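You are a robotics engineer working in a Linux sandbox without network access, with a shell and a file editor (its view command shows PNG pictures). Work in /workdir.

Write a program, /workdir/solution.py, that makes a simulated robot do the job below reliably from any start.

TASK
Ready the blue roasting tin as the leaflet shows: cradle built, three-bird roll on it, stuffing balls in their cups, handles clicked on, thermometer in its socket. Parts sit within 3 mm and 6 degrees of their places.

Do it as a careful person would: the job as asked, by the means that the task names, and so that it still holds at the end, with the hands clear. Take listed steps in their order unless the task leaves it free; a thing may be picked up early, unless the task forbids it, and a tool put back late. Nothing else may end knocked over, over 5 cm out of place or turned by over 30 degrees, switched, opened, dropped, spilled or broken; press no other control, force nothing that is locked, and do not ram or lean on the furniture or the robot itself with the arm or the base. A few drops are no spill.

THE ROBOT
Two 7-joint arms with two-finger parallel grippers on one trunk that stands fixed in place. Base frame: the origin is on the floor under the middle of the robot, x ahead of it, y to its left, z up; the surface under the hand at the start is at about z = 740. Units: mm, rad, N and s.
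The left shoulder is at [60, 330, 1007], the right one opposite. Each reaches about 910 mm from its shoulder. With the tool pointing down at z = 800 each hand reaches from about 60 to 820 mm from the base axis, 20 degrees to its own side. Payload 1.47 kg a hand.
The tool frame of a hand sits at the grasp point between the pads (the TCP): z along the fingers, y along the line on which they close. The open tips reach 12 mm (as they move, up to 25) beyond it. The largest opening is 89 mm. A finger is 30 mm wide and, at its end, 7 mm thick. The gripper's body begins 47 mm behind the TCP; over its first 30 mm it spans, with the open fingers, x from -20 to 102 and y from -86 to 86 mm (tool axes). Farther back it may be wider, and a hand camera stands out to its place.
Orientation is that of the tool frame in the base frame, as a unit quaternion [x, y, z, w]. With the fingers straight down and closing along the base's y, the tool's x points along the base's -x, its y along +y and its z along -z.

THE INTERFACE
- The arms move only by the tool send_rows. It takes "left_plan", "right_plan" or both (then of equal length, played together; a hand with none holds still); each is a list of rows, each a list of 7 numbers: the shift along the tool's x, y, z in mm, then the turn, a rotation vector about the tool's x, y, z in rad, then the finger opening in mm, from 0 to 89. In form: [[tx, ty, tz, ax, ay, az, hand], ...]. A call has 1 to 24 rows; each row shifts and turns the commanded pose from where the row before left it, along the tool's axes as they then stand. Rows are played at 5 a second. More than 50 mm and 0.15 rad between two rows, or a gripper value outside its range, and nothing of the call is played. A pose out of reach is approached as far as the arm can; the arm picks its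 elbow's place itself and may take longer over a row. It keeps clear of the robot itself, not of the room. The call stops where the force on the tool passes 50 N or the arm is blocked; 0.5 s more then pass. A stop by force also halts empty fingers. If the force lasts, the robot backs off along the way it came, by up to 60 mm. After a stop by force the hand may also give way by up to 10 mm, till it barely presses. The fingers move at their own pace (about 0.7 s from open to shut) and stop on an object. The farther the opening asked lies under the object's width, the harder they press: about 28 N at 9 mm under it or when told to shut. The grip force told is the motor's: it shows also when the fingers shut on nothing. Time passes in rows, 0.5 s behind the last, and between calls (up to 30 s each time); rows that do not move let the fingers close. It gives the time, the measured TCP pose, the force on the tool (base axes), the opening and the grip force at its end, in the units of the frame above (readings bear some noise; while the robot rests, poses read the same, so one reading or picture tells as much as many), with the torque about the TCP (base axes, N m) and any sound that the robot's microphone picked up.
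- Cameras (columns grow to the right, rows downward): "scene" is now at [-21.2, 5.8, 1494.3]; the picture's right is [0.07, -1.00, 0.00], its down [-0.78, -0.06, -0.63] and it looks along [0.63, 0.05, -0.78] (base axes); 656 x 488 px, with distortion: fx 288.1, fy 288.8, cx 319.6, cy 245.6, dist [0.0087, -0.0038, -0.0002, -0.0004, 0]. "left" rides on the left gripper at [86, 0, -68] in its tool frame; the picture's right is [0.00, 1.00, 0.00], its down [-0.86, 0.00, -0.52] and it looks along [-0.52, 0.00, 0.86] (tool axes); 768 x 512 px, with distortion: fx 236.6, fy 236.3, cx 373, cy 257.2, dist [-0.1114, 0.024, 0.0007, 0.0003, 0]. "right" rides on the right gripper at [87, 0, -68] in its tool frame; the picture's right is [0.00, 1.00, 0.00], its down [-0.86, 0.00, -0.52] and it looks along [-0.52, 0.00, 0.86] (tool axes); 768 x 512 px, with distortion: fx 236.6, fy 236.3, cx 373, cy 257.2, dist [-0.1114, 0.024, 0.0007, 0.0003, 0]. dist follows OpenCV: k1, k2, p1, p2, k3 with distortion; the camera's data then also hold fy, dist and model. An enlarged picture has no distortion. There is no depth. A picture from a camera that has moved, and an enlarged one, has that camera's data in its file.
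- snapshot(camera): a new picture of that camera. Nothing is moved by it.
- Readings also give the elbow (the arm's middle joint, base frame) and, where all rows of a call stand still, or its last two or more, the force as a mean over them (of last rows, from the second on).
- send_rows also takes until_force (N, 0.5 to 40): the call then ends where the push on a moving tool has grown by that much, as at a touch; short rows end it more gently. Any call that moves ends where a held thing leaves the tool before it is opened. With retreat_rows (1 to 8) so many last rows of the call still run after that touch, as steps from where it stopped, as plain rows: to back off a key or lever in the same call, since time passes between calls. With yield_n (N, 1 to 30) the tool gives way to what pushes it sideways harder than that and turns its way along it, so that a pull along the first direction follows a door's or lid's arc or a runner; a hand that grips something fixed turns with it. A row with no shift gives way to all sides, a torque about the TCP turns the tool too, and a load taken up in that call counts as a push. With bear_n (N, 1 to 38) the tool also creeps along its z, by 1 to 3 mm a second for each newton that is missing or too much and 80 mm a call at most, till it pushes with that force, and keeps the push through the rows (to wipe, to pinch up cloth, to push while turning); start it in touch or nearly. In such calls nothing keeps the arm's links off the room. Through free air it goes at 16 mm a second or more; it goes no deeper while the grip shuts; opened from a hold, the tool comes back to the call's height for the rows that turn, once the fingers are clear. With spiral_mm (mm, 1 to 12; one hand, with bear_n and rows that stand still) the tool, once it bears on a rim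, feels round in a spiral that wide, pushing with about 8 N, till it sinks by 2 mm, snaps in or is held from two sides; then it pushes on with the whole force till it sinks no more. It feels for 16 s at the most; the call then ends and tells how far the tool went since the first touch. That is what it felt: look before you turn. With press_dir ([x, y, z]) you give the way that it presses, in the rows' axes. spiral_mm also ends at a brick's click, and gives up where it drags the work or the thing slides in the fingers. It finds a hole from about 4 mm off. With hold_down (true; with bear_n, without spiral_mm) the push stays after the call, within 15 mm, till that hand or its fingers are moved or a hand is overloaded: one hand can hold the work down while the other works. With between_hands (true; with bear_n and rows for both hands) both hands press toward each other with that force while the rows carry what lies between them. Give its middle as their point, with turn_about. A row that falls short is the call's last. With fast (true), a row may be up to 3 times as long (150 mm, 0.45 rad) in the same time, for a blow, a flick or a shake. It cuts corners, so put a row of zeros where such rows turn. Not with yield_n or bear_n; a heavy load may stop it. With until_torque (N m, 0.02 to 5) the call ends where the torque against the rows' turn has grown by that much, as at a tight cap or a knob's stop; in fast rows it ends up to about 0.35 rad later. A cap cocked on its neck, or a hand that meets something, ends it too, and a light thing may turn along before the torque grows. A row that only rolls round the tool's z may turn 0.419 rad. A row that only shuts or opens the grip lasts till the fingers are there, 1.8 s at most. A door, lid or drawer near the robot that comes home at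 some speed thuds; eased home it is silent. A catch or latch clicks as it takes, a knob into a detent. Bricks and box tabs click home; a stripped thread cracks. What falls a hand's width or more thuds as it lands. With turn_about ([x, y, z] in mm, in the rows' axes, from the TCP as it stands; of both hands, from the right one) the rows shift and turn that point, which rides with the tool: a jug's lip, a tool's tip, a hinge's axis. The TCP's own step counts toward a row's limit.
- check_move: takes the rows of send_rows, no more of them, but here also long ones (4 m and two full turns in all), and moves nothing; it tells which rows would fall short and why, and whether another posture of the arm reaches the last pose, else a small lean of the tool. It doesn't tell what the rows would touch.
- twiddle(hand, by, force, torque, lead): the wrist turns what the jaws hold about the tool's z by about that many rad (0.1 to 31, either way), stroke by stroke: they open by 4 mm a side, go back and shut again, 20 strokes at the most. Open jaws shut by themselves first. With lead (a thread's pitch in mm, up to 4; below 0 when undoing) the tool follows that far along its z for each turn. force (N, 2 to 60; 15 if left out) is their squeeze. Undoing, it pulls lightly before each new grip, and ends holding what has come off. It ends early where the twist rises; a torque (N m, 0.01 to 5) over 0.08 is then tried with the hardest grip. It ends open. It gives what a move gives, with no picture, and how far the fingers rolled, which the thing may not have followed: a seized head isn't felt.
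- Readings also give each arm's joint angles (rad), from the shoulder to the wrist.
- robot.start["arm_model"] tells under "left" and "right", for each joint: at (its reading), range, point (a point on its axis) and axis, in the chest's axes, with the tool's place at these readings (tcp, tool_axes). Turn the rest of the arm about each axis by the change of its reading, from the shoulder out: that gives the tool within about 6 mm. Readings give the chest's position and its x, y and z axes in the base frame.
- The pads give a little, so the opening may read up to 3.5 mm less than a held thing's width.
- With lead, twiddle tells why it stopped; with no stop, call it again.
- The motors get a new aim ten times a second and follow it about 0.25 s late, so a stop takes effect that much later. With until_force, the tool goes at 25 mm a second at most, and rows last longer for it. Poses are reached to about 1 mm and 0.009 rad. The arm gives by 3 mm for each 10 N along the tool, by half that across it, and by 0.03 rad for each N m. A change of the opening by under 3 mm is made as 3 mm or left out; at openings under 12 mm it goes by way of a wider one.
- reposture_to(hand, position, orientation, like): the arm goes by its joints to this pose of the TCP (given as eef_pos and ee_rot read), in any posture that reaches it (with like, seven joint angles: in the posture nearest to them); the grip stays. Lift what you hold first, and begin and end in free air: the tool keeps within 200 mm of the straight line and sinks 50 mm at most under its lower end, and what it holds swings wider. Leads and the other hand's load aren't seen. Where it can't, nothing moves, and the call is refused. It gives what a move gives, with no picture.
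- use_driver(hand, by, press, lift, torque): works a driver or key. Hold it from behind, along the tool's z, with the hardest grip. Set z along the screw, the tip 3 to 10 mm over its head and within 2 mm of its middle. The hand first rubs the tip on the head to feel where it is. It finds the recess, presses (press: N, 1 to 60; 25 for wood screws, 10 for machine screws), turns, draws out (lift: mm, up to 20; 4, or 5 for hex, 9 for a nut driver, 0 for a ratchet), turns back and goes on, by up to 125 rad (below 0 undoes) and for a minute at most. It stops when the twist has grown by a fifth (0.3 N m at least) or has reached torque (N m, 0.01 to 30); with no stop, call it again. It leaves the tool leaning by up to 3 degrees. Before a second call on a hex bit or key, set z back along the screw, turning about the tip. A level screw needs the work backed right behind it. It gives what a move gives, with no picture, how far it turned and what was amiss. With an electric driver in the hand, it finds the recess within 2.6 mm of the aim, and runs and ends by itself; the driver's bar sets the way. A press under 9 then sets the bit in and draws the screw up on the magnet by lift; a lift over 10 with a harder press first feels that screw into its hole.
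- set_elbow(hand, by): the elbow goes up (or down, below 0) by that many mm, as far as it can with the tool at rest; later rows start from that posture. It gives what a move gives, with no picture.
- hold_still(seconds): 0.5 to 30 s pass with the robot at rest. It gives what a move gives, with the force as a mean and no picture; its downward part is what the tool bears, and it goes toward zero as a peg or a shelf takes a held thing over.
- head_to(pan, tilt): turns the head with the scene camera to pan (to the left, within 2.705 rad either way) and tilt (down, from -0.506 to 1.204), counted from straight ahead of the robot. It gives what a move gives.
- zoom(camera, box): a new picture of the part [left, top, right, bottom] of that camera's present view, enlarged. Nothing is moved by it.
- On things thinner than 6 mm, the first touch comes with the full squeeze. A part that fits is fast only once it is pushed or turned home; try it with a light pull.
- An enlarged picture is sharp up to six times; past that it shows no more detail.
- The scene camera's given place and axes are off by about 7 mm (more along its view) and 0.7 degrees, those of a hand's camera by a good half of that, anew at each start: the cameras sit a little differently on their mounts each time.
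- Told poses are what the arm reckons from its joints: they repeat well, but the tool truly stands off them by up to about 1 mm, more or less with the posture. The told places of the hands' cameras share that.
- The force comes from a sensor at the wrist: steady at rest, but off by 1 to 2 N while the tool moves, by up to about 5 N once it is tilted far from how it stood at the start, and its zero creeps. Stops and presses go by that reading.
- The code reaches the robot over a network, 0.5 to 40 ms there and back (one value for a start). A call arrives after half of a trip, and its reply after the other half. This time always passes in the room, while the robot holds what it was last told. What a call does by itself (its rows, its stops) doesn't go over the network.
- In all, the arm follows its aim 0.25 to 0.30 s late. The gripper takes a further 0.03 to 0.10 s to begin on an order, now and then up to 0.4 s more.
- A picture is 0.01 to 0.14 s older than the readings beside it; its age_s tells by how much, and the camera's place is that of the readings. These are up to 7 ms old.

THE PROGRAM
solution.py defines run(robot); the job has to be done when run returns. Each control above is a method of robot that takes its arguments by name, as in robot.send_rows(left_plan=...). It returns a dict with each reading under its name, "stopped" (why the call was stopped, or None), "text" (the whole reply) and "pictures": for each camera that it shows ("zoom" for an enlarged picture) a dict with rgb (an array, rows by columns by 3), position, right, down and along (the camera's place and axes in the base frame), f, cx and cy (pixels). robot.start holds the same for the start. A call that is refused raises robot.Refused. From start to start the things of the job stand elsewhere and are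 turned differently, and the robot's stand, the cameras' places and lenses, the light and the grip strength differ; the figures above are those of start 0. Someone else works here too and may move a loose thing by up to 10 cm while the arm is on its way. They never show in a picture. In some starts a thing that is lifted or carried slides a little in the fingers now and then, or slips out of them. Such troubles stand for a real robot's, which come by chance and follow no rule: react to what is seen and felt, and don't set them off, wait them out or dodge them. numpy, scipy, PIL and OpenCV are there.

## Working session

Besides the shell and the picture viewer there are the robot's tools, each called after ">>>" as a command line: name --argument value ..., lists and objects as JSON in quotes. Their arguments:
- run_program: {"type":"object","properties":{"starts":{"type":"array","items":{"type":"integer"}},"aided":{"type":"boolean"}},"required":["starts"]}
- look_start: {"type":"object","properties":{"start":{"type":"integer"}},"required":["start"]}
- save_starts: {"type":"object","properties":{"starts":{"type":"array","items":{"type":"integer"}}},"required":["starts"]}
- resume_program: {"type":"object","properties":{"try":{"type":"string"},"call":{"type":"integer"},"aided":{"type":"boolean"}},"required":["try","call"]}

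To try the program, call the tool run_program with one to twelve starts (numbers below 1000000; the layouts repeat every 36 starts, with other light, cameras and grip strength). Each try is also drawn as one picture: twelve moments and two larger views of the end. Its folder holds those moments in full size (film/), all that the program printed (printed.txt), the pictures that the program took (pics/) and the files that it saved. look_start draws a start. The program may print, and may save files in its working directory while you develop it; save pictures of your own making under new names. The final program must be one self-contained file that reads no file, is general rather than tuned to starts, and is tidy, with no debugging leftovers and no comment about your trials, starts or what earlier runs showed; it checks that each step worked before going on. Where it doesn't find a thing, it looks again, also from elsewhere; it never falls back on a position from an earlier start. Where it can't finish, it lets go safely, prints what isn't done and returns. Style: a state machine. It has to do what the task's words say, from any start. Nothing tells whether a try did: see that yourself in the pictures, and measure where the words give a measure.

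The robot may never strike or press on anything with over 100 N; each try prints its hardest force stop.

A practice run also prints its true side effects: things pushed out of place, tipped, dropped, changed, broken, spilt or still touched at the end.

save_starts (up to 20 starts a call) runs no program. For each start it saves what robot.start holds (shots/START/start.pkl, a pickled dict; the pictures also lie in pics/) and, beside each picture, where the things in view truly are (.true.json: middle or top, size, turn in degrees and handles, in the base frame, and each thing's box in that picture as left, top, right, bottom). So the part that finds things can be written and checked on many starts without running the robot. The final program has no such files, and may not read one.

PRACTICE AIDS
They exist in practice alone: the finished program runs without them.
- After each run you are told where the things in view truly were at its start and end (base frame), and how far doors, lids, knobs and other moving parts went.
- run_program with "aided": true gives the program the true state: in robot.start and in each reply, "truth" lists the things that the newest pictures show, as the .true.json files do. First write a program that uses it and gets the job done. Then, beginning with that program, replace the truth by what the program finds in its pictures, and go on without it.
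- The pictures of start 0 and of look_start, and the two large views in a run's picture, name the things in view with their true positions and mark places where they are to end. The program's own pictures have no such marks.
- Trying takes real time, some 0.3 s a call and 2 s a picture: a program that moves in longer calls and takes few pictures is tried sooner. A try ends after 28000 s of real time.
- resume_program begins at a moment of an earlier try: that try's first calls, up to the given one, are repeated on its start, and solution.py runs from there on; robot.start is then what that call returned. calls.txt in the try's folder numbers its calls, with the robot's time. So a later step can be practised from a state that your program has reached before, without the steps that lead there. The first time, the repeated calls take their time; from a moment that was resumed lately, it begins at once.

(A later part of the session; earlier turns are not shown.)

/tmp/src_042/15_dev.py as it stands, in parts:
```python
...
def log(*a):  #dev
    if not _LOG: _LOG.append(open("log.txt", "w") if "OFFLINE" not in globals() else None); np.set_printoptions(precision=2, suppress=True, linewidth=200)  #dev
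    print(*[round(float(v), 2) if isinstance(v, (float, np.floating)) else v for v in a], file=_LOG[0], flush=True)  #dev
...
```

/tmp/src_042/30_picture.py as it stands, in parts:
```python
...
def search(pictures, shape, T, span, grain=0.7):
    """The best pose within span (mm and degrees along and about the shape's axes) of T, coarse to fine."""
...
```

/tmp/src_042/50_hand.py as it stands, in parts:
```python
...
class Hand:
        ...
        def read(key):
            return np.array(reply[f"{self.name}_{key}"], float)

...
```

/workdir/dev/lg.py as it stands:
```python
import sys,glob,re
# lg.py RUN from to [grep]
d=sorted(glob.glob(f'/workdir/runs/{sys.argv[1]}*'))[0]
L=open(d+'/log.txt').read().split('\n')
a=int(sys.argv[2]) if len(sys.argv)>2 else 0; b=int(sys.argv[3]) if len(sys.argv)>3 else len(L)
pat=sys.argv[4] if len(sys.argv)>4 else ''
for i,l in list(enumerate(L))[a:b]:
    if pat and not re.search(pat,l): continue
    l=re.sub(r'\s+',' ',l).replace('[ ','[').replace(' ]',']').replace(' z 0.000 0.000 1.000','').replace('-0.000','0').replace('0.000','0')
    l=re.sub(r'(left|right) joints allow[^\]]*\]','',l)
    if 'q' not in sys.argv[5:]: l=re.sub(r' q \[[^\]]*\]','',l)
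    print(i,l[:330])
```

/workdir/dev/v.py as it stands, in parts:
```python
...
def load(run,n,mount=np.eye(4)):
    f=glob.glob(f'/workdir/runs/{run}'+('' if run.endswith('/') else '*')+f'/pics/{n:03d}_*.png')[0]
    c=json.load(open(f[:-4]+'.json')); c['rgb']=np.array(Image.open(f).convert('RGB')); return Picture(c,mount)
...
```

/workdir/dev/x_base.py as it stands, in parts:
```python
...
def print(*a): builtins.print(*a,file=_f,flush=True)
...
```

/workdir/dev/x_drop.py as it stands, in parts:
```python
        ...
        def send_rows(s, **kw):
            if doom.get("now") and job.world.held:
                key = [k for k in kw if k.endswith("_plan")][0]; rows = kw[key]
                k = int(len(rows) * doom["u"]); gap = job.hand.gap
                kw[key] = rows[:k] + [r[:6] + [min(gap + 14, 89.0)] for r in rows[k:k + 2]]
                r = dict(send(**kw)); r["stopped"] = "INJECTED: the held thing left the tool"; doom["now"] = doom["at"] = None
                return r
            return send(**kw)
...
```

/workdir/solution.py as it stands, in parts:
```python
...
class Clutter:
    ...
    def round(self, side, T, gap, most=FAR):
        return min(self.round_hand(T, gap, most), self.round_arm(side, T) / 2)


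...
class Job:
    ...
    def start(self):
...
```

```bash
cd /workdir && ls runs/042_start6/pics | sed -n 140,156p; cat dev/cat.py; python3 dev/lg.py 042_start6 1299 1420 "==|gap|stray|search" | cut -c1-170 | head -30
```

```text
229_zoom.png
235_zoom.json
235_zoom.png
236_zoom.json
236_zoom.png
238_zoom.json
238_zoom.png
239_zoom.json
239_zoom.png
249_zoom.json
249_zoom.png
251_zoom.json
251_zoom.png
257_zoom.json
257_zoom.png
259_zoom.json
259_zoom.png
import sys,glob,cv2,numpy as np
run=sys.argv[1]; w=int(sys.argv[2]); cols=int(sys.argv[3]); ims=[]
for n in sys.argv[4:]:
    f=glob.glob(f'/workdir/runs/{run}*/pics/{int(n):03d}_*.png')[0]
    im=cv2.resize(cv2.imread(f),(w,w*2//3),interpolation=cv2.INTER_AREA); cv2.putText(im,str(n),(3,16),0,0.55,(0,255,255),2); ims.append(im)
while len(ims)%cols: ims.append(ims[0]*0)
cv2.imwrite('/workdir/m1.png',np.vstack([np.hstack(ims[k:k+cols]) for k in range(0,len(ims),cols)]))
1299 == CHOOSE
1301 == SEARCH
1303  r t 849.4 [622.36 32.33 933.57] e [-0.32 -0.31 0.12 0.08 0.02 0.03] F [-0.3 -0.5 -0.2] M [0.08 -0.05 0.01] gap 88.8 0.0 heard: thud
1305  r t 851.6 [655.3 24.03 931.71] e [-0.33 -0.16 -0.46 0.2 -0.23 -0.13] F [-0.1 -0.4 0.1] M [0.06 0. 0.01] gap 88.8 0.1 
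1308  r t 854.1 [639.55 -4.28 947.67] e [0.31 -0.45 -0.73 -0. -0.05 -0.2] F [-0.1 -0.3 0.4] M [0.05 -0.01 0.] gap 88.8 0.1 
1310  r t 856.5 [623.54 -34.23 963.07] e [-0.76 0.01 -0.5 -0.03 0.11 0.29] F [0. -1.1 0.] M [0.16 0.01 -0.01] gap 88.8 0.0 
1313  r t 859.0 [655.2 -37.41 946.44] e [-0.31 0.24 0.1 -0.09 -0.3 -0.3] F [0.1 -0.4 0.1] M [0.07 0.01 0.01] gap 88.8 0.0 
1315  r t 861.3 [686.3 -41.13 930.4] e [-0.08 0.81 0.02 0.13 0.21 0.01] F [0. -0.5 -0.1] M [0.09 0. 0.02] gap 88.8 0.0 
1317 searching [700.76 8.27 740.] [149, 150, 151]
1322 strays ball [('(779.7 -64.8 776.2 yaw 0.0)', 1.0), ('(631.5 124.3 808.9 yaw 0.0)', 0.67), ('(601.4 51.5 762.9 yaw 0.0)', 0.62), ('(624.9 74.6 783.6 yaw 0.0)', 0.58)]
1323 == CHOOSE
1326 == AIM
1328  r t 867.2 [518.83 -200.12 1100.27] e [-1.17 0.12 -0.27 -0.11 -0.11 -0.11] F [0.5 -0.5 0.] M [0.09 0.08 0.] gap 88.8 0.0 
1329  r t 869.0 [259.53 -450.02 1169.96] e [-260.27 250. -69.92 0.23 0.23 -0.] F [-0.2 -0.9 0.] M [0.14 -0.02 0.] gap 88.8 0.1 
1330  l t 870.8 [520.01 199.91 1099.86] e [290.01 160.09 100.14 0.23 -0.23 0.11] F [1.7 0.9 0.2] M [-0.14 0.24 0.] gap 16.1 0.1 
1332  l t 874.0 [416.2 -44.3 843.89] e [0.35 0.23 0.29 -0.08 -0.01 0.05] F [1.1 1.1 0.2] M [-0.15 0.17 0.01] gap 42.0 0.2 
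1335  l t 875.9 [465.9 -93.3 844.19] e [0.14 -0.22 -0.07 -0.11 -0.11 0.] F [1.1 0.8 0.2] M [-0.12 0.14 0.01] gap 42.0 0.1 
1339 == GRASP
1341  l t 878.2 [462.8 -97.1 806.79] e [0.04 0.05 -0.29 -0.07 -0.01 0.01] F [1.2 0.8 0.] M [-0.11 0.17 0.] gap 42.0 0.0 
1345  l t 881.0 [459.6 -100.3 775.49] e [0.04 0.18 -0.66 -0.07 -0.01 0.01] F [1.5 1.2 0.2] M [-0.17 0.22 0.] gap 42.0 0.1 
1347  l t 882.0 [459.6 -100.3 775.59] e [0.04 0.19 -0.76 -0.07 -0.01 0.01] F [1.4 1. 0.6] M [-0.14 0.23 0.] gap 30.4 5.4 
1349  l t 882.8 [459.6 -100.3 775.59] e [0.04 0.19 -0.76 -0.07 -0.01 0.01] F [1.2 1.1 0.6] M [-0.16 0.19 0.] gap 30.4 4.7 
1351 == LIFT
1353  l t 884.6 [459.7 -100.1 825.29] e [-0.04 -0.06 -0.49 -0.07 -0.01 0.01] F [1.9 1.1 0.2] M [-0.15 0.27 -0.01] gap 30.4 4.8 
1354 == CARRY
1357  l t 887.1 [442.7 41.8 825.79] e [0.35 -0.03 -0.32 -0. -0. -0.] F [1.3 1.2 0.1] M [-0.17 0.18 0.] gap 30.4 4.9 
1358 == SEAT
1361  l t 888.7 [442.4 41.7 783.19] e [0.2 0.31 -0.68 -0. 0. 0.] F [1.5 0.9 -0.2] M [-0.13 0.21 0.01] gap 30.4 4.7 
1363  l t 889.7 [442.2 41.7 782.99] e [0.23 0.59 -0.44 -0. 0. 0.] F [1.4 1.1 0.] M [-0.15 0.21 0.] gap 30.4 4.7 
1365  l t 890.7 [442.2 41.6 782.99] e [0.35 0.94 -0.39 -0. 0. 0.] F [1.6 1. -0.1] M [-0.14 0.23 0.] gap 30.4 4.6 
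```

```bash
cd /workdir && grep -n "def roll_shape" -A22 src/25_parts.py; grep -n "def finger_boxes" -A16 src/*.py | cut -d- -f3-; cat dev/pinches.py; cat dev/x_pinch.py; grep -n "== GRASP\|SETBACK" runs/042_start14/log.txt | sed -n 8,12p
```

```text
73:def roll_shape():
74-    s = Shape(3.0).cylinder(28.9, -66, 66, ALONG_X, rims=()).cylinder(25.5, -73, 73, ALONG_X, rims=())
75-    s.rounds, s.solids[0, :, 3] = s.rounds[s.rounds[:, 6] > 28], s.solids[0, :, 3] - 1
76-    for x, side in itertools.product((-54.8, -27.4, 0, 27.4, 54.8), (0.9, -0.9)):
77-        s.circle(28.8, x + side, ALONG_X)
78-    return s.cylinder(23.8, -77.5, -73, ALONG_X, rims=(0,)).cylinder(23.8, 73, 77.5, ALONG_X, rims=(1,))
79-
80-
81-def squashed_roll_shape():
82-    s, section = Shape(3.0), np.diag([1, 0.85, 1.0, 1]) @ ALONG_X
83-    for x, radius in ((-77.5, 22.3), (-55, 28.3), (-27.5, 28.3), (0, 28.3), (27.5, 28.3), (55, 28.3), (77.5, 22.3)):
84-        s.circle(radius, x, section)
85-    a = np.radians(np.arange(12) * 30)
86-    return s.prism(np.c_[24 * np.cos(a), 28 * np.sin(a)], -70, 70, ALONG_X)
87-
88-
89-def tray_shape():
90-    s = Shape(4.0)
91-    for k in (1, -1):
92-        s.line([(-100, k * 119, 11), (100, k * 119, 11)]).line([(k * 119, -100, 11), (k * 119, 100, 11)])
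93-    s.skin = np.r_[s.points, s.points * [0.96, 0.96, 0.8]]
94-    return s
95-
src/40_arm.py:54:def finger_boxes(gap):
    """Boxes (low and high corner, tool frame) round the finger on the +y side: pad, backing and links."""
    y, tip = gap / 2, fingertips(gap)
    return np.array([[(-15, y, tip - 45), (15, y + 7, tip)],
                     [(-9, y, tip - 45), (9, y + 13, tip - 9)],
                     [(-15, max(y - 20, 0), -47), (15, y + 18, tip - 41)],
                     [(-9, y, -80), (9, y + 34, tip - 51)],
                     [(-9, y, -85), (9, min(y + 52, 86), tip - 60)]])


BODY_BOXES = np.array([[(-26, 0, -85), (26, 52, -47)], [(-38, 0, -170), (38, 52, -85)],
                       [(-56, 0, -126), (0, 20, -83)], [(68, 0, -105), (106, 20, -58)],
                       [(25, 0, -135), (90, 12, -88)]], float)


def box_distance(points, boxes):
    outside = np.maximum(boxes[:, None, 0] - points, points - boxes[:, None, 1])
import sys,glob,re
kind=sys.argv[1]
for pat in sys.argv[2:]:
  for d in sorted(glob.glob(f'/workdir/runs/{pat}*')):
    try: L=open(d+'/log.txt').read().split('\n')
    except: continue
    cur=None
    for i,l in enumerate(L):
        m=re.match(r'move \w+ (\w+)',l)
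        if m: cur=m.group(1)
        if l.startswith('== GRASP') and cur==kind:
            out=[]
            for k in L[i+1:]:
                if k.startswith('== ') and not k.startswith('== LIFT'): break
                m=re.search(r' t ([\d.]+) .* gap ([\d.]+) ([\d.]+)',k)
                if m: out.append((float(m.group(1)),m.group(2),m.group(3)))
            out=out[1:]
            print(d.split('/')[-1],i,' '.join(f'{g}/{f}({t-out[max(j-1,0)][0]:.1f})' for j,(t,g,f) in enumerate(out)))
def run(robot):
    job = Job(robot)
    job.start(); job.calibrate(); job.survey()
    world = job.world
    for step in world.steps[:4]:
        for place in step: place.part = Thing(place.kind, world.tin.pose @ place.pose)
    job.move = plan_step(world, job.hands, [t for t in world.loose if t.kind is ROLL], world.due())
    job.aim(); job.approach()
    hand, out = job.hand, []
    def read(r): return (r.get('t'), r.get(hand.name + '_finger_gap'), r.get(hand.name + '_gripper_force'))
    def rows(*gs, dz=0.0, **kw):
        return read(robot.send_rows(**{hand.name + "_plan": [[0, 0, dz, 0, 0, 0, g] for i, g in enumerate(gs)]}, **kw))
    for k in range(50):
        out.append(('45', [rows(70.5), rows(45), rows(45)]))
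    pickle.dump(out, open('grip.pkl', 'wb'))
    rows(70.5)
816:== GRASP
840:SETBACK the roll didn't come up
879:SETBACK the roll has slipped out of the fingers
953:SETBACK a roll is not in sight
996:== GRASP
```

```bash
cd /workdir && for r in 031 032 033 034 035 036 043; do for d in runs/${r}_*; do echo "--- $d"; cut -c1-260 $d/printed.txt | head -14; done; done 2>/dev/null | head -230
```

```text
--- runs/031_start0
['stopped', 'text', 'every row is in reach', 'pictures']
--- runs/031_start7
['stopped', 'text', 'every row is in reach', 'pictures']
--- runs/032_start0
--- runs/032_start3
--- runs/032_start7
--- runs/033_start14
--- runs/033_start17
--- runs/033_start39
--- runs/033_start43
--- runs/033_start5
--- runs/033_start7
--- runs/034_start14
(None, None, None)
--- runs/034_start43
(None, None, None)
--- runs/034_start5
(None, None, None)
--- runs/034_start7
(None, None, None)
--- runs/035_start14
['stopped', 'text', 'taken', 'pictures']
--- runs/035_start7
['stopped', 'text', 'taken', 'pictures']
--- runs/036_start14
--- runs/036_start5
--- runs/036_start7
--- runs/043_start14
57.0>57.3/0.2 53.5>54.3/2.2 49.5>48.0/5.0 46.0>47.1/6.5 46.0>47.1/6.3 up 46.8/4.8 Fz -3.9 70.0>69.9/0.0
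57.0>56.7/0.0 53.5>52.8/2.6 49.5>48.3/3.7 46.0>45.6/20.5 46.0>49.2/2.9! up 45.9/0.1 Fz 0.5! 70.0>70.5/0.0
57.0>57.3/0.0 53.5>53.7/0.7 49.5>49.2/2.4 46.0>49.5/2.4! 46.0>45.3/3.1 up 44.1/0.0 Fz 0.2! 70.0>69.6/0.0
57.0>56.4/0.1 53.5>53.7/0.0 49.5>49.2/2.6 46.0>47.7/5.3! 46.0>46.5/2.7 up 45.6/0.1 Fz 0.7! 70.0>69.9/0.1
57.0>57.3/0.1 53.5>53.1/0.5 49.5>49.5/1.4! 46.0>49.5/2.0! 46.0>47.1/7.7 up 45.9/0.0 Fz 0.1! 70.0>72.3/2.0
57.0>59.1/0.4 53.5>55.5/0.8 49.5>52.5/1.4 46.0>49.2/1.8 46.0>49.2/2.3 up 46.8/1.0 Fz 2.7 70.0>72.3/1.1
```

```bash
cd /workdir && python3 - <<'E'
import pickle,glob,re,numpy as np
for d in sorted(glob.glob('runs/03[2-6]_*')):
    try: g=pickle.load(open(d+'/grip.pkl','rb'))
    except Exception as e: print(d,'no'); continue
    L=open(d+'/log.txt').read().split('\n')
    fit=[l for l in L if 'fit roll' in l][-1:]
    last=[l for l in L if re.match(r'\s+[lr] t ',l)][-1]
    print(d[5:],len(g), re.sub(r'\s+',' ',fit[0])[:75] if fit else '', '|', re.sub(r'\s+',' ',last)[:38], re.search(r'q \[[^\]]*\]',last).group(0))
E
```

```text
032_start0 150  fit roll (734.7 -252.6 773.6 yaw 90.7 z -0.000 0.020 1.000) moved [ 0.54 - |  r t 98.4 [ 735.11 -252.59 787.16] e [ q [0.072 0.946 0.084 1.147 -0.105 1.056 -1.401]
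032_start3 150  fit roll (628.6 -140.7 771.3 yaw 90.0 z -0.000 0.024 1.000) moved [-0.16 - |  r t 98.6 [ 627.94 -141.02 784.81] e [ q [0.201 0.663 0.152 1.655 -0.155 0.845 -1.150]
032_start7 150  fit roll (679.7 -89.2 772.6 yaw 89.8 z 0.000 0.011 1.000) moved [ 0.21 -0. |  r t 101.1 [680.08 -89.69 786.6 ] e [- q [0.255 0.888 0.176 1.258 -0.168 1.012 -1.107]
033_start14 150  fit roll (679.4 -239.3 771.9 yaw 90.1 z -0.000 0.016 1.000) moved [-0.09 0 |  r t 95.7 [ 679.56 -238.37 785.45] e [ q [0.056 0.742 0.120 1.515 -0.119 0.894 -1.356]
033_start17 150  fit roll (629.2 -138.0 773.6 yaw 90.2 z 0.000 0.018 1.000) moved [ 0.8 -0. |  r t 93.2 [ 628.34 -138.77 786.85] e [ q [0.206 0.658 0.150 1.658 -0.150 0.841 -1.148]
033_start39 150  fit roll (629.7 -139.0 772.8 yaw 90.1 z 0.000 0.005 1.000) moved [-0.82 -0 |  r t 96.0 [ 628.89 -138.08 785.86] e [ q [0.199 0.661 0.152 1.658 -0.131 0.834 -1.162]
033_start43 150  fit roll (680.2 -89.9 772.8 yaw 89.9 z 0.000 0.020 1.000) moved [ 0.02 0.0 |  r t 99.8 [679.96 -89.67 786.5 ] e [-0 q [0.255 0.894 0.182 1.250 -0.187 1.023 -1.098]
033_start5 150  fit roll (633.1 -244.9 772.0 yaw 89.8 z 0.000 0.009 1.000) moved [-0.18 0. |  r t 96.0 [ 633.4 -244.29 786.01] e [  q [0.061 0.599 0.101 1.758 -0.091 0.796 -1.361]
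033_start7 150  fit roll (679.7 -89.7 772.5 yaw 89.8 z 0.000 0.008 1.000) moved [-0.12 -0. |  r t 98.1 [679.39 -89.53 786.3 ] e [-0 q [0.251 0.887 0.183 1.264 -0.175 1.009 -1.105]
034_start14 120  fit roll (679.3 -239.3 772.1 yaw 90.1 z -0.000 0.016 1.000) moved [-0.07 0 |  r t 98.3 [ 679.84 -239.25 785.72] e [ q [0.056 0.744 0.122 1.511 -0.126 0.897 -1.353]
034_start43 120  fit roll (680.2 -90.1 772.8 yaw 89.8 z 0.000 0.019 1.000) moved [ 0.12 -0. |  r t 99.0 [680.08 -89.78 786.73] e [ 0 q [0.237 0.894 0.208 1.253 -0.206 1.019 -1.093]
034_start5 120  fit roll (633.3 -244.4 772.5 yaw 89.8 z 0.000 0.008 1.000) moved [ 0.28 0. |  r t 97.3 [ 633.13 -244.98 786.35] e [ q [0.061 0.593 0.101 1.766 -0.091 0.784 -1.361]
034_start7 120  fit roll (679.8 -89.3 772.4 yaw 89.7 z 0.000 0.008 1.000) moved [-0.32 -0. |  r t 98.0 [679.84 -88.99 787.01] e [-0 q [0.255 0.890 0.178 1.257 -0.171 1.014 -1.110]
035_start14 40  fit roll (679.6 -239.6 772.2 yaw 90.0 z 0.000 0.015 1.000) moved [-0.11 -0 |  r t 95.3 [ 679.78 -239.38 786.56] e [ q [0.063 0.742 0.110 1.511 -0.108 0.899 -1.358]
035_start7 40  fit roll (679.6 -89.5 772.3 yaw 89.9 z 0.000 0.011 1.000) moved [-0.07 -0. |  r t 97.3 [679.57 -88.7 786.72] e [ 0. q [0.251 0.888 0.185 1.262 -0.176 1.011 -1.108]
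036_start14 50  fit roll (679.6 -240.4 771.2 yaw 90.4 z -0.000 0.023 1.000) moved [-0.03 - |  r t 99.3 [ 679.21 -239.7 784.54] e [  q [0.068 0.745 0.106 1.510 -0.122 0.899 -1.354]
036_start5 50  fit roll (633.3 -244.6 772.7 yaw 89.9 z 0.000 0.009 1.000) moved [-0.07 -0 |  r t 97.1 [ 632.99 -243.99 786.79] e [ q [0.063 0.595 0.101 1.763 -0.093 0.791 -1.361]
036_start7 50  fit roll (679.7 -89.2 773.2 yaw 89.8 z 0.000 0.015 1.000) moved [ 0.2 -0.1 |  r t 99.6 [679.63 -89.6 786.78] e [-0. q [0.257 0.885 0.176 1.264 -0.178 1.009 -1.105]
```

```bash
cd /workdir && python3 dev/lg.py 042_start14 795 842 | cut -c1-250; grep -n "def experiment\|def run" -A22 runs/035_start7/solution.py | tail -32 | cut -c1-260
```

```text
795  fit rod (573.2 60.1 786.2 yaw -90.8 z 0 -0.011 1.000) moved [-0.11 0.17 0.15 -0. 0.61 -0.58] proof 0.59
796 placed rod [-0.3 0.07 0. 0. 0. -0.19]
797 == CHOOSE
798 checkpoint 34 call 280
799 move right roll (680.1 -239.9 786.0 yaw 89.9 z 0 0 -1.000) -> (614.8 59.8 817.1 yaw 89.8 z 0 0 -1.000) True
800 == AIM
801 play 11 {}
802  l t 489.4 [520.11 199.6 1099.94] e [0.11 0.4 0.06 0.11 -0.23 0.11] F [0. 0. -0.2] M [0.02 0. 0.] gap 15.9 0.1 
803  l t 491.1 [230.01 360.3 1200.24] e [-289.99 -160.3 -100.24 -0.11 0.11 0.] F [-0.1 0. 0.] M [0.02 -0.01 0.] gap 15.9 0.1 
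804  r t 493.0 [520.68 -199.3 1099.88] e [260.68 -250.7 70.12 -0.23 0. -0.11] F [0.3 0.7 0.6] M [-0.11 0.03 0.] gap 88.8 0.1 
805 play 10 {}
806  r t 495.6 [616.96 -218.85 985.58] e [0.3 0.36 -0.4 -0.02 -0.26 0.12] F [0.4 0.6 0.3] M [-0.11 0.05 0.] gap 69.9 0.0 
807 play 10 {}
808  r t 498.2 [724.8 -240.12 856.28] e [-0.21 -0.26 -0.27 -0. -0.16 0.09] F [0.5 0.6 0.5] M [-0.11 0.06 0.] gap 69.9 0.1 
809  zoom 91 [26, 82, 479, 384]
810 play 6 {}
811  r t 500.0 [679.9 -240.42 856.28] e [-0.56 -0.16 -0.27 -0. -0.16 0.09] F [0.4 0.6 0.4] M [-0.1 0.05 -0.01] gap 69.9 0.0 
812  zoom 92 [139, 85, 587, 383]
813  fit roll (679.4 -239.5 772.2 yaw 90.2 z 0 0.015 1.000) moved [0.37 0.66 -0.13 -0. 0.86 0.28] proof 0.74
814  fit roll (679.4 -239.6 772.1 yaw 90.3 z 0 0.018 1.000) moved [0.3 0.69 -0.2 0. 1.05 0.33] proof 0.74
815 == GRASP
816 play 6 {}
817  r t 502.5 [679.5 -238.22 817.78] e [0.58 0.1 0.08 0.08 0.13 -0.27] F [0.2 0.5 0.3] M [-0.09 0.01 0.01] gap 69.9 0.1 
818  zoom 93 [124, 105, 598, 421]
819  fit roll (679.5 -239.0 772.2 yaw 90.0 z 0 0.015 1.000) moved [0.45 -0.11 0. -0. 0. -0.21] proof 0.73
820 play 11 {'until_force': 4}
821  r t 505.5 [679.5 -239.12 786.38] e [0.15 0.1 -0.51 0.08 0.13 -0.27] F [0.5 0.7 0.5] M [-0.12 0.07 0.01] gap 69.9 0.1 
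822 play 1 {}
823  r t 507.7 [679.8 -239.12 785.48] e [0.16 0.4 0.39 0.24 0.13 -0.19] F [1. 0.6 0.1] M [-0.09 0.08 0.01] gap 45.9 2.8 stopped in row 1 (right hand): the held thing left the tool; the commanded pose is now the measured one 
824 play 1 {}
825  r t 508.4 [679.8 -239.12 785.48] e [0.16 0.4 0.39 0.24 0.13 -0.19] F [0.6 0.5 0.] M [-0.09 0.1 -0.01] gap 45.6 1.9 
826 play 1 {}
827  r t 509.8 [679.9 -239.12 785.48] e [0.16 0.5 0.39 0.24 0.13 -0.19] F [1.2 0.6 -0.4] M [-0.09 0.08 0.01] gap 49.2 1.8 
828 play 1 {}
829  r t 511.2 [679.6 -239.22 784.88] e [0.07 0.2 0.99 0.4 0.13 -0.11] F [1.3 0.8 0.1] M [-0.08 0.05 -0.02] gap 45.9 9.5 stopped in row 1 (right hand): the held thing left the tool; the commanded pose is now the measured one 
830 play 1 {}
831  r t 512.4 [679.6 -239.22 784.38] e [0.08 0.2 1.48 0.48 0.21 -0.12] F [1.1 0.5 0.] M [-0.12 0.02 0.] gap 45.6 8.2 stopped in row 1 (right hand): the held thing left the tool; the commanded pose is now the measured one 
832 held [-0.08 -0.21 -1.49 -0.48 -0.21 0.12]
833  zoom 94 [94, 120, 614, 466]
834  fit squashed roll (679.6 -240.3 771.8 yaw 90.6 z 0 -0.001 1.000) moved [-0.7 0.11 -0.46 0. -0.95 0.26] proof 0.78
835  in hand [-1.01 -0.23 -1.03 -0.48 0.74 -0.15]
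836 == LIFT
837 play 6 {}
838  r t 514.7 [679.8 -239.82 830.88] e [-0.49 0.33 4.5 0.56 0.13 -0.2] F [0.4 0.7 -4.1] M [-0.11 0.07 -0.01] gap 43.5 3.4 stopped in row 6 (right hand): the held thing left the tool; the commanded pose is now the measured one 
839 SETBACK the roll didn't come up
840 == RECOVER
841 checkpoint 35 call 298
1872-        if hand is not self.hand:
1873-            self.park()
1874-            self.world.move_tin(self.world.tin.pose @ inverse(self.hand.bias) @ hand.bias)
1875-            self.hands.reverse()
1876-
--
2365:def run(robot):
2366-    Job(robot).run()
2367-
2368-
2369:def run(robot):
2370-    job = Job(robot)
2371-    job.start(); job.calibrate(); job.survey()
2372-    world = job.world
2373-    for step in world.steps[:4]:
2374-        for place in step: place.part = Thing(place.kind, world.tin.pose @ place.pose)
2375-    job.move = plan_step(world, job.hands, [t for t in world.loose if t.kind is ROLL], world.due())
2376-    job.aim(); job.approach()
2377-    hand, out = job.hand, []
2378-    def read(r): return (r.get('t'), r.get(hand.name + '_finger_gap'), r.get(hand.name + '_gripper_force'))
2379-    def rows(*gs, dz=0.0, **kw):
2380-        return read(robot.send_rows(**{hand.name + "_plan": [[0, 0, dz, 0, 0, 0, g] for i, g in enumerate(gs)]}, **kw))
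2381-    r = robot.snapshot(camera="scene"); print(list(r.keys()))
2382-    for k in range(40):
2383-        x = [rows(70.5), rows(70.5, dz=-3), rows(46.5, dz=3)]
2384-        if k < 8 and 't' in r:
2385-            for j in range(8):
2386-                x.append(read(robot.snapshot(camera="scene"))); time.sleep(0.06)
2387-        x += [read(robot.hold_still(seconds=0.5)), read(robot.hold_still(seconds=0.5)), rows(46.5), rows(46.5)]
2388-        out.append(('M5', x))
2389-        pickle.dump(out, open('grip.pkl', 'wb'))
2390-    rows(70.5)
```

```bash
cd /workdir && python3 - <<'E'
import pickle,glob,re,numpy as np
for d in sorted(glob.glob('runs/03[2-6]_*')):
    g=pickle.load(open(d+'/grip.pkl','rb'))
    def fmt(x):
        out=[];t0=None
        for r in x:
            if r[0] is None: continue
            out.append('%s/%s%s'%(r[1],r[2],'(%.1f)'%(r[0]-t0) if t0 and r[0]-t0>1.35 else '')); t0=r[0]
        return ' '.join(out)
    odd=[k for k,(lab,x) in enumerate(g) if any(r[2] and r[2]>8 for r in x)]
    labs=[]
    for lab,x in g:
        if lab not in labs: labs.append(lab)
    print('##',d[5:],labs,'odd',odd[:14],len(odd))
    if odd and d[5:8] in('033','036','034','035'):
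        for k in range(max(0,odd[0]-1),odd[0]+2): print('    ',k,g[k][0],fmt(g[k][1])[:150])
E
```

```text
## 032_start0 ['A', 'B', 'C'] odd [2, 14] 2
## 032_start3 ['A', 'B', 'C'] odd [68, 131] 2
## 032_start7 ['A', 'B', 'C'] odd [1, 4, 5, 15, 25, 71, 89, 116, 119, 120] 10
## 033_start14 [(89, 46.5), (70.5, 45.3), (70.5, 46.5), (62, 46.5), (70.5, 48)] odd [2, 58] 2
     1 (70.5, 45.3) 69.9/0.1 46.8/6.9(1.5) 46.8/7.1
     2 (70.5, 46.5) 70.8/0.0 46.5/14.5 48.3/4.8
     3 (62, 46.5) 62.1/0.0 47.1/2.5 47.1/2.9
## 033_start17 [(89, 46.5), (70.5, 45.3), (70.5, 46.5), (62, 46.5), (70.5, 48)] odd [] 0
## 033_start39 [(89, 46.5), (70.5, 45.3), (70.5, 46.5), (62, 46.5), (70.5, 48)] odd [] 0
## 033_start43 [(89, 46.5), (70.5, 45.3), (70.5, 46.5), (62, 46.5), (70.5, 48)] odd [4, 100, 109] 3
     3 (62, 46.5) 61.9/0.0 47.7/6.0 46.4/3.8(1.5)
     4 (70.5, 48) 70.5/0.0 47.1/15.8 48.8/2.9
     5 (89, 46.5) 88.3/0.1 47.1/2.5(1.7) 47.1/2.6
## 033_start5 [(89, 46.5), (70.5, 45.3), (70.5, 46.5), (62, 46.5), (70.5, 48)] odd [5, 20, 24, 42, 102] 5
     4 (70.5, 48) 70.5/0.1 49.2/4.1 48.8/3.4
     5 (89, 46.5) 88.8/0.1 42.0/13.0(1.6) 47.2/5.9
     6 (70.5, 45.3) 70.8/0.0 46.8/5.3(1.9) 45.5/2.5
## 033_start7 [(89, 46.5), (70.5, 45.3), (70.5, 46.5), (62, 46.5), (70.5, 48)] odd [8, 11, 30, 31, 46, 54, 58, 70, 77, 101, 106, 126] 12
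     7 (70.5, 46.5) 70.5/0.1 48.0/2.3 47.6/2.4
     8 (62, 46.5) 61.6/0.0 42.8/12.7 47.6/6.7
     9 (70.5, 48) 70.9/0.0 49.1/2.3 48.8/2.3
## 034_start14 ['M2', 'M1', 'M4'] odd [52, 86, 108, 114] 4
     51 M1 69.9/0.1 57.9/0.0 55.2/0.1(1.4) 52.5/0.4 49.2/2.2 48.0/3.3 46.5/2.4
     52 M1 70.5/0.1 58.5/0.1 55.2/0.0 52.5/0.1 45.3/14.4 46.5/2.8 46.5/3.3
     53 M1 69.9/0.1 57.9/0.0 55.2/0.0 51.9/0.1 49.2/2.8 47.7/5.4(1.4) 46.5/2.3
## 034_start43 ['M1', 'M4', 'M2'] odd [0, 7, 36, 64, 69] 5
     0 M1 70.9/0.2 58.7/0.0 52.1/16.5 53.2/2.3 49.2/3.5(1.7) 47.1/5.2 47.1/5.1
     1 M1 70.5/0.0 58.3/0.0 56.0/2.0 52.1/2.8 49.6/4.1 47.7/5.0 47.7/5.6
## 034_start5 ['M2', 'M1', 'M4'] odd [42, 48, 97, 103, 109, 111] 6
     41 M1 70.0/0.1 58.0/0.0 55.2/0.1 52.5/0.7 49.5/2.6 46.5/3.2 46.5/2.7
     42 M1 70.5/0.0 58.5/0.1 55.5/0.0 52.5/0.0 46.8/16.1 46.5/3.3 46.5/2.8
     43 M1 70.5/0.0 58.5/0.0 55.2/0.1 52.5/0.2 49.5/2.9 47.2/4.2 47.2/4.0
## 034_start7 ['M1', 'M4', 'M2'] odd [0, 4, 13, 14, 15, 30, 42, 44, 64, 71, 73] 11
     0 M1 70.9/0.1 58.8/0.1 56.4/0.8(1.4) 51.6/3.5(1.8) 52.0/4.8(1.4) 44.5/16.3 48.8/8.3
     1 M1 70.9/0.0 58.8/0.1 55.6/0.0 52.8/0.1(1.4) 49.1/2.1 45.6/3.1 45.6/3.0
## 035_start14 ['M5'] odd [1, 2, 18, 36] 4
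     0 M5 69.9/0.2 69.9/0.1 48.0/5.6 48.0/4.7 48.0/5.0 48.0/4.9 48.0/5.7
     1 M5 70.8/0.0 70.8/0.1 47.7/11.1 47.7/8.2 47.1/2.4 47.1/2.5 47.1/2.5
     2 M5 69.9/0.0 69.9/0.0 48.0/5.2 48.0/5.0 46.8/10.0 45.9/4.1 45.6/3.4
## 035_start7 ['M5'] odd [9, 11, 13, 17, 27, 33] 6
     8 M5 70.9/0.0 70.9/0.1 46.8/7.4 47.2/5.4 48.0/7.8 48.0/6.6 48.0/4.2
     9 M5 70.9/0.1 70.9/0.1 42.8/13.7 44.5/16.7 46.8/4.3 47.2/2.5 47.2/2.0
     10 M5 69.9/0.0 69.9/0.2 48.8/4.7 47.2/5.1 47.2/4.8 47.2/4.7 47.2/4.8
## 036_start14 ['45'] odd [0] 1
     0 45 69.9/0.1 43.5/21.0 48.3/2.8
     1 45 70.5/0.1 48.3/2.6(1.8) 48.3/1.0
## 036_start5 ['45'] odd [] 0
## 036_start7 ['45'] odd [21, 25, 26] 3
     20 45 70.5/0.2 46.4/6.6(1.8) 46.8/6.3
     21 45 70.9/0.1 46.0/8.8(2.0) 46.8/5.4
     22 45 70.9/0.1 46.4/6.3(1.9) 46.4/6.4
```

```bash
cd /workdir && python3 - <<'E'
import glob,re
for d in sorted(glob.glob('runs/02[7-9]_*')+glob.glob('runs/030_*')+glob.glob('runs/040_*')+glob.glob('runs/042_*')):
    try: L=open(d+'/log.txt').read().split('\n')
    except: continue
    cur=None; on=False; out=[]
    for l in L:
        m=re.match(r'move \w+ (\w+)',l)
        if m: cur=m.group(1)
        if l.startswith('== '):
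            s=l[3:]
            if cur=='roll' and s=='GRASP': on=True; out=[]; skip=2; continue
            if on and s in('RELEASE','RECOVER'):
                print(d[5:].replace('start',''),' '.join(out)[:175],s[:3]); on=False
            elif on: out.append(s[0])
        m=re.search(r' t ([\d.]+) .* gap ([\d.]+) ([\d.]+)',l)
        if m and on:
            if skip: skip-=1; continue
            out.append('%s/%s'%(m.group(2)[:4],m.group(3)) if len(out)<3 or out[-1] in 'LCS' else m.group(3))
E
```

```text
027_0 47.7/5.1 48.1/4.8 L 47.7/4.4 C 47.7/4.6 S 47.7/4.2 4.2 4.1 4.1 4.1 4.5 REL
027_1 48.8/5.4 48.8/5.6 L 48.5/4.4 C 47.9/4.3 4.3 S 47.9/3.9 4.5 REL
027_11 48.1/5.5 48.1/4.7 L 47.7/4.2 C 47.7/4.5 4.2 S 47.7/4.5 4.2 4.5 4.2 4.6 4.7 REL
027_12 48.0/5.1 48.0/5.7 L 47.6/4.0 C 47.6/4.0 C 47.6/4.4 S 47.6/4.0 4.2 3.8 3.9 4.4 4.2 REL
027_15 48.1/4.9 48.1/4.4 L 47.7/4.1 C 47.7/3.9 S 47.7/4.0 4.5 REL
027_16 48.4/6.0 48.4/5.8 L 48.0/4.8 C 48.0/4.5 3.8 S 48.0/4.5 4.4 4.5 4.4 4.6 5.3 REL
027_16 47.7/5.4 47.7/5.0 L 47.1/4.4 C 47.1/3.9 S 47.1/4.6 4.5 5.1 4.4 4.8 4.5 REL
027_17 48.5/6.2 48.5/5.9 L 48.0/4.8 C 47.5/4.2 4.5 S 47.5/4.4 4.6 4.5 4.5 4.0 4.6 REL
027_2 47.6/5.1 47.6/4.8 L 47.6/3.7 C 47.6/3.8 S 47.6/4.3 4.3 4.5 4.4 4.3 4.5 REL
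027_5 48.0/5.3 48.0/4.9 L 47.5/4.2 C 47.5/4.1 S 47.5/4.6 4.4 4.0 4.5 4.4 4.6 REL
027_6 48.0/5.2 47.5/5.0 L 47.5/4.3 C 47.5/4.8 S 47.5/4.3 4.5 4.0 4.2 4.5 4.8 REL
027_8 48.1/5.6 48.1/5.3 L 47.6/4.3 C 47.6/4.2 S 47.6/3.9 4.5 4.0 4.0 4.7 4.5 REL
027_9 48.1/4.9 48.1/4.4 L 47.6/4.2 C 47.6/4.1 3.9 S 47.6/3.9 3.7 4.0 4.2 4.2 4.6 REL
030_10 48.0/6.2 48.0/5.1 L 47.7/4.6 C 47.7/4.0 3.8 S 47.7/4.2 4.6 4.2 4.5 3.8 4.2 REL
030_12 48.0/4.9 48.0/5.1 L 47.6/4.3 C 47.6/4.2 S 47.6/4.3 3.9 4.2 4.5 4.0 4.0 REL
030_13 48.0/4.7 48.0/4.5 L 47.6/4.0 C 47.6/4.2 S 47.6/4.5 4.4 4.4 4.2 4.6 4.1 REL
030_14 47.7/5.2 48.0/5.4 L 47.7/4.1 C 47.7/4.2 S 47.7/4.3 4.2 REL
030_15 48.1/5.0 48.1/4.6 L 47.7/4.2 C 47.7/4.8 S 47.7/3.7 4.8 REL
030_3 48.4/6.0 48.4/6.2 L 48.1/4.9 C 47.6/4.6 4.4 S 47.6/4.2 4.5 4.6 4.7 4.1 4.2 REL
030_4 69.9/0.0 48.0/4.6 48.0/4.6 L 47.6/3.9 C 47.6/3.7 3.4 S 47.6/4.1 4.1 4.1 4.1 3.6 3.9 REL
030_7 47.2/7.0 48.0/5.2 L 48.0/5.3 C 47.6/5.0 5.1 C 47.6/4.5 S 47.6/5.0 4.8 4.9 4.7 5.1 4.8 REL
030_7 42.8/14.1 54.3/0.1 58.8/1.7 0.0 3.3 L 46.4/2.3 C 45.2/0.1 REC
030_8 48.1/5.6 48.1/5.0 L 47.6/4.0 C 47.6/4.4 S 47.6/4.2 3.7 4.1 4.4 4.0 5.1 REL
030_9 48.1/5.6 48.1/4.9 L 47.6/3.7 C 47.6/4.1 3.9 S 47.6/3.9 4.1 3.8 4.5 4.7 4.4 REL
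040_0 70.8/0.1 47.2/5.1 47.2/5.9 L 46.8/5.0 C 46.8/4.9 C 46.8/5.1 S 46.8/5.4 5.4 4.9 4.9 4.9 4.9 REL
040_1 47.6/7.0 47.6/7.0 L 47.3/6.0 C 47.3/5.8 6.0 C 47.3/5.4 S 47.3/5.8 5.3 5.7 5.7 5.6 6.0 REL
040_11 47.1/5.5 47.1/5.3 L 46.7/5.3 C 47.1/5.1 5.7 S 47.1/5.0 4.6 4.9 5.0 5.6 4.8 REL
040_12 47.2/5.7 47.2/5.9 L 46.8/4.8 C 46.8/5.5 S 46.8/5.1 5.8 5.3 4.9 4.9 4.7 REL
040_16 47.1/7.1 47.1/7.1 L 46.8/6.6 C 46.8/6.3 6.0 S 46.8/6.5 5.7 6.4 5.8 5.8 6.4 REL
040_17 47.5/6.8 47.5/6.5 L 47.3/5.9 C 47.3/5.5 5.0 S 47.3/5.3 4.9 5.0 5.6 5.5 5.7 REL
040_2 46.8/6.0 46.8/6.3 L 46.3/5.5 C 46.3/5.6 S 46.3/5.5 5.5 5.6 5.8 REL
040_5 47.2/7.1 46.8/6.3 L 46.8/6.1 C 46.8/5.5 S 46.8/5.4 5.4 5.3 5.4 5.0 REL
040_7 47.2/7.3 47.2/7.7 L 46.8/6.6 C 46.8/6.9 6.3 S 46.8/6.1 5.9 REL
040_7 46.4/6.9 46.4/7.1 L 46.4/5.7 C 46.4/6.1 S 46.4/5.9 6.4 5.6 5.5 6.2 6.3 REL
040_9 47.3/5.4 47.6/5.8 L 47.3/5.0 C 47.3/5.1 4.8 S 47.3/5.0 5.3 REL
042_10 47.2/6.1 47.2/6.0 L 47.2/5.7 C 47.2/6.2 5.3 S 47.2/6.2 5.7 5.9 5.8 5.8 6.2 REL
042_13 46.8/6.6 46.8/7.2 L 46.3/5.2 C 46.3/5.6 S 46.3/5.5 5.7 5.6 5.6 5.5 5.3 REL
042_14 45.9/2.8 45.6/1.9 49.2/1.8 9.5 8.2 L 43.5/3.4 REC
042_14 45.3/8.8 46.5/7.9 46.5/6.0 L 45.3/3.3 REC
042_15 47.7/6.3 47.7/5.7 L 47.2/5.2 C 47.2/4.9 S 47.2/4.9 4.6 4.4 5.3 4.8 5.2 REL
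042_3 47.6/6.6 47.6/5.9 L 47.3/5.3 C 47.3/5.5 5.5 S 47.3/5.3 5.6 5.5 5.1 5.2 5.9 REL
042_4 69.9/0.0 47.2/6.0 47.2/6.4 L 46.8/5.5 C 46.8/4.6 S 46.8/5.1 4.6 4.7 5.3 4.9 4.7 REL
042_6 47.2/6.2 47.2/5.6 L 44.9/0.0 REC
042_6 47.2/6.2 47.2/5.5 L 46.8/4.8 C 46.8/5.2 C 46.8/5.2 S 46.8/4.8 4.9 4.8 4.6 5.5 5.1 REL
042_8 47.1/5.5 47.1/6.1 L 46.7/4.7 C 46.7/4.7 S 46.7/5.4 5.6 5.6 REL
```

```bash
cd /workdir && for r in 042_start14 040_start7 040_start5; do echo $r; grep -n "45\.0\]\|45\]" runs/$r/calls.txt | head -2 | cut -c1-200; done; sed -n 288,294p runs/042_start14/calls.txt | cut -c1-200
```

```text
042_start14
040_start7
040_start5
288 500.1 s zoom
289 502.5 s send_rows
290 502.5 s zoom
291 505.5 s send_rows
292 507.7 s send_rows
293 508.4 s send_rows
294 509.8 s send_rows
```

```bash
cd /workdir && for r in 042_start14 040_start7 040_start5; do python3 - $r <<'E'
import sys,re
r=sys.argv[1]
L=open(f'/workdir/runs/{r}/log.txt').read().split('\n')
cur=None
for i,l in enumerate(L):
    m=re.match(r'move \w+ (\w+)',l)
    if m: cur=m.group(1)
    if cur=='roll' and l.startswith('== GRASP'):
        ts=[re.search(r'([lr]) t ([\d.]+) .* gap ([\d.]+)',k) for k in L[i:i+14]]
        ts=[m.groups() for m in ts if m]
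        t=[x for x in ts if float(x[2])>65][-1]
        C=[c for c in open(f'/workdir/runs/{r}/calls.txt') if f' {t[1]} s' in c]
        print(r,t,C); break
E
done
cat > dev/e_roll.py <<'E'
import pickle, numpy as np
def run(robot):
    name = "right"
    last = [robot.start]
    z0 = robot.start[name + "_eef_pos"][2]
    out = []
    def rows(*rs, **kw):
        r = robot.send_rows(**{name + "_plan": [[0, 0, dz, 0, 0, 0, g] for dz, g in rs]}, **kw)
        rec = (round(r["t"] - last[0]["t"], 1), r[name + "_finger_gap"], r[name + "_gripper_force"], r[name + "_ft_force"][2], round(r[name + "_eef_pos"][2] - z0, 1), bool(r["stopped"]))
        last[0] = r
        return rec
    def height(): return last[0][name + "_eef_pos"][2] - z0
    G = 46.0
    for k in range(N):
        v = VARIANTS[k % len(VARIANTS)]
        x = []
        if v == "T":      # close on the table, wait there, lift
            x += [rows((0, G)), rows((0, G)), rows((0, G)), rows((-5, G), (-5, G))]
        elif v == "Q":    # close and lift in one call
            x += [rows((0, G), (-5, G), (-5, G))]
        elif v == "R":    # close while rising
            rows((3, 70.5))
            x += [rows(*[(-2, G)] * 7)]
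        elif v == "S":    # close while rising slowly
            rows((2, 70.5))
            x += [rows(*[(-1, G)] * 6, (-3, G), (-3, G))]
        x += [rows((0, G)), rows((0, G))]
        h = height()
        x += [rows((h / 2 - 1, G), (h / 2 - 1, G), (0, 70.5))]
        rows((height(), 70.5))
        out.append((v, x))
        pickle.dump(out, open("grip.pkl", "wb"))
    rows((-40, 70.5))
E
(cat dev/e_roll.py; echo 'N, VARIANTS = 120, "RQST"') > solution.py
cat > dev/grips.py <<'E'
import pickle,glob,sys,numpy as np
for pat in sys.argv[1:]:
  if pat=='v': continue
  for d in sorted(glob.glob(f'/workdir/runs/{pat}*')):
    g=pickle.load(open(d+'/grip.pkl','rb')); print('##',d.split('/')[-1],len(g))
    fmt=lambda x:' '.join('%.1f/%.1f,%.1f@%.0f(%.1f)%s'%(r[1],r[2],r[3],r[4],r[0],'!'*r[5]) for r in x)
    for v in sorted(set(a for a,_ in g)):
        xs=[(k,x) for k,(a,x) in enumerate(g) if a==v]
        spike=[k for k,x in xs if max(r[2] for r in x)>7.9]; stop=[k for k,x in xs if any(r[5] for r in x)]
        soft=[k for k,x in xs if min(r[2] for r in x[:-1])<3.2]; fail=[k for k,x in xs if x[-2][3]>-2.5]
        print(v,len(xs),'spike',spike,'stop',stop,'soft',soft,'not lifted',fail)
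        print('   ',fmt(xs[0][1]))
E
```

```text
042_start14 ('r', '505.5', '69.9') ['291 505.5 s send_rows\n']
040_start7 ('l', '438.8', '70.5') ['265 438.8 s send_rows\n']
040_start5 ('r', '511.1', '70.0') ['297 511.1 s send_rows\n']
```

```bash
cd /workdir && sed -i 's/    name = "right"/    name = min(("left", "right"), key=lambda n: robot.start[n + "_eef_pos"][2])/' dev/e_roll.py && (cat dev/e_roll.py; echo 'N, VARIANTS = 120, "RQST"') > solution.py
```

```text
(no output)
```

>>> resume_program --try "042_start14" --call 291

```text
start 14: the program ran to its end; ended at 1317 s after 751 calls; force stops 0; side effects: roast roll broken; picture: runs/044_start14/film.png
truly, at the start (base frame, mm): blue roasting tin middle [615.0, 60.0, 758.0], turned -90.0 degrees; cradle frame middle [558.0, 309.0, 791.0], turned -89.0 degrees; cradle frame middle [559.0, 261.0, 791.0], turned -89.0 degrees; cradle rod middle [659.0, 336.0, 759.0], turned -89.0 degrees; cradle rod middle [691.0, 337.0, 759.0], turned -89.0 degrees; cradle rod middle [723.0, 337.0, 759.0], turned -89.0 degrees; cradle rod middle [755.0, 338.0, 759.0], turned -89.0 degrees; cradle rod middle [787.0, 338.0, 759.0], turned -89.0 degrees; three-bird roll middle [679.0, -240.0, 772.0], turned -90.0 degrees; stuffing ball middle [535.0, -143.0, 759.0], turned -129.0 degrees; stuffing ball middle [354.0, -267.0, 755.0], turned -70.0 degrees; stuffing ball middle [350.0, -40.0, 755.0], turned -55.0 degrees; stuffing ball middle [411.0, -117.0, 755.0], turned 7.0 degrees; stuffing ball middle [414.0, 102.0, 755.0], turned 24.0 degrees; stuffing ball middle [435.0, -254.0, 755.0], turned -151.0 degrees; stuffing ball middle [615.0, -326.0, 759.0], turned 88.0 degrees
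truly, at the end (base frame, mm): blue roasting tin middle [615.0, 60.0, 758.0], turned -90.0 degrees; cradle frame middle [615.0, -35.0, 787.0], turned -90.0 degrees; cradle frame middle [615.0, 155.0, 787.0], turned -90.0 degrees; cradle rod middle [615.0, 61.0, 770.0], turned 90.0 degrees; cradle rod middle [636.0, 60.0, 780.0], turned 90.0 degrees; cradle rod middle [594.0, 60.0, 780.0], turned 90.0 degrees; cradle rod middle [657.0, 61.0, 786.0], turned 90.0 degrees; cradle rod middle [574.0, 61.0, 786.0], turned 90.0 degrees; three-bird roll middle [672.0, -251.0, 772.0], turned -89.0 degrees; stuffing ball middle [535.0, -143.0, 759.0], turned -129.0 degrees; stuffing ball middle [354.0, -267.0, 755.0], turned -70.0 degrees; stuffing ball middle [350.0, -40.0, 755.0], turned -55.0 degrees; stuffing ball middle [411.0, -117.0, 755.0], turned 7.0 degrees; stuffing ball middle [414.0, 102.0, 755.0], turned 24.0 degrees; stuffing ball middle [435.0, -254.0, 755.0], turned -151.0 degrees; stuffing ball middle [615.0, -326.0, 759.0], turned 88.0 degrees
```

```bash
cd /workdir && python3 dev/grips.py 044
```

```text
## 044_start14 120
Q 30 spike [] stop [5, 13, 21, 25, 29, 33, 37, 41, 65, 73, 77, 89, 93, 117] soft [1, 5, 9, 13, 17, 21, 25, 29, 33, 37, 41, 45, 49, 53, 57, 61, 65, 73, 77, 81, 85, 89, 93, 97, 101, 105, 109, 113, 117] not lifted [13, 21, 25, 29, 41, 73, 89, 93, 117]
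    44.4/3.3,-3.7@10(2.0) 44.4/3.7,-3.8@10(0.7) 44.4/3.1,-3.9@10(0.8) 69.9/0.0,0.3@2(1.6)
R 30 spike [] stop [0, 4, 12, 28, 32, 40, 48, 52, 60, 64, 68, 76, 80, 88, 92, 96, 100, 104, 108, 112, 116] soft [4, 8, 12, 16, 20, 28, 32, 40, 44, 48, 52, 56, 60, 64, 68, 72, 76, 80, 84, 88, 92, 96, 100, 104, 108, 112, 116] not lifted [0, 4, 12, 28, 48, 52, 60, 76, 92, 96, 100, 104, 112, 116]
    47.1/7.9,-1.5@10(1.8)! 48.3/5.2,0.5@11(0.9)! 47.1/3.6,0.3@11(1.1)! 70.8/0.2,0.1@2(1.6)
S 30 spike [] stop [14, 22, 34, 38, 42, 70, 74, 78, 82, 86, 90, 94, 106, 110, 118] soft [2, 6, 14, 18, 22, 26, 30, 34, 38, 42, 46, 50, 54, 58, 62, 66, 70, 74, 78, 82, 86, 90, 94, 102, 106, 110, 114, 118] not lifted [14, 22, 34, 38, 70, 74, 78, 106, 110]
    44.1/3.5,-4.2@10(2.1) 44.1/2.9,-4.2@10(0.8) 44.1/3.4,-4.1@10(0.8) 69.9/0.0,0.2@2(1.6)
T 30 spike [] stop [7, 11, 19, 23, 27, 35, 39, 43, 47, 51, 71, 75, 83, 91, 99, 103, 107, 111, 115, 119] soft [3, 7, 11, 15, 19, 23, 27, 31, 35, 39, 43, 47, 51, 55, 59, 63, 67, 71, 75, 79, 83, 87, 91, 95, 99, 103, 107, 111, 115, 119] not lifted [19, 23, 39, 43, 71, 91, 107, 111, 115, 119]
    44.7/4.0,1.0@1(1.4) 44.7/3.3,1.0@1(0.8) 44.7/3.5,1.0@1(0.7) 44.7/3.7,-3.7@10(1.2) 44.7/3.4,-3.9@10(0.7) 44.7/3.1,-3.9@10(0.8) 70.5/0.0,0.2@2(1.6)
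```

```bash
cd /workdir && cat > dev/e_film.py <<'E'
import pickle, time, numpy as np, cv2
def run(robot):
    name = min(("left", "right"), key=lambda n: robot.start[n + "_eef_pos"][2])
    def rows(*rs, **kw):
        r = robot.send_rows(**{name + "_plan": [[0, 0, dz, 0, 0, 0, g] for dz, g in rs]}, **kw)
        print("%.2f %.1f/%.1f F %s %s" % (r["t"], r[name + "_finger_gap"], r[name + "_gripper_force"], r[name + "_ft_force"], "!" if r["stopped"] else ""), end=" | ")
    frames = []
    for k in range(4):
        rows((0, 89))
        rows((-0.3, 46))
        f = []
        for j in range(25):
            f.append(robot.zoom(camera=name, box=[244, 190, 500, 361])["pictures"]["zoom"]["rgb"]); time.sleep(0.04)
        frames.append(f)
        rows((0.3, 46))
        print()
    np.save("frames.npy", np.array(frames))
    rows((0, 70.5)); rows((-40, 70.5))
E
cp dev/e_film.py solution.py
```

```text
(no output)
```

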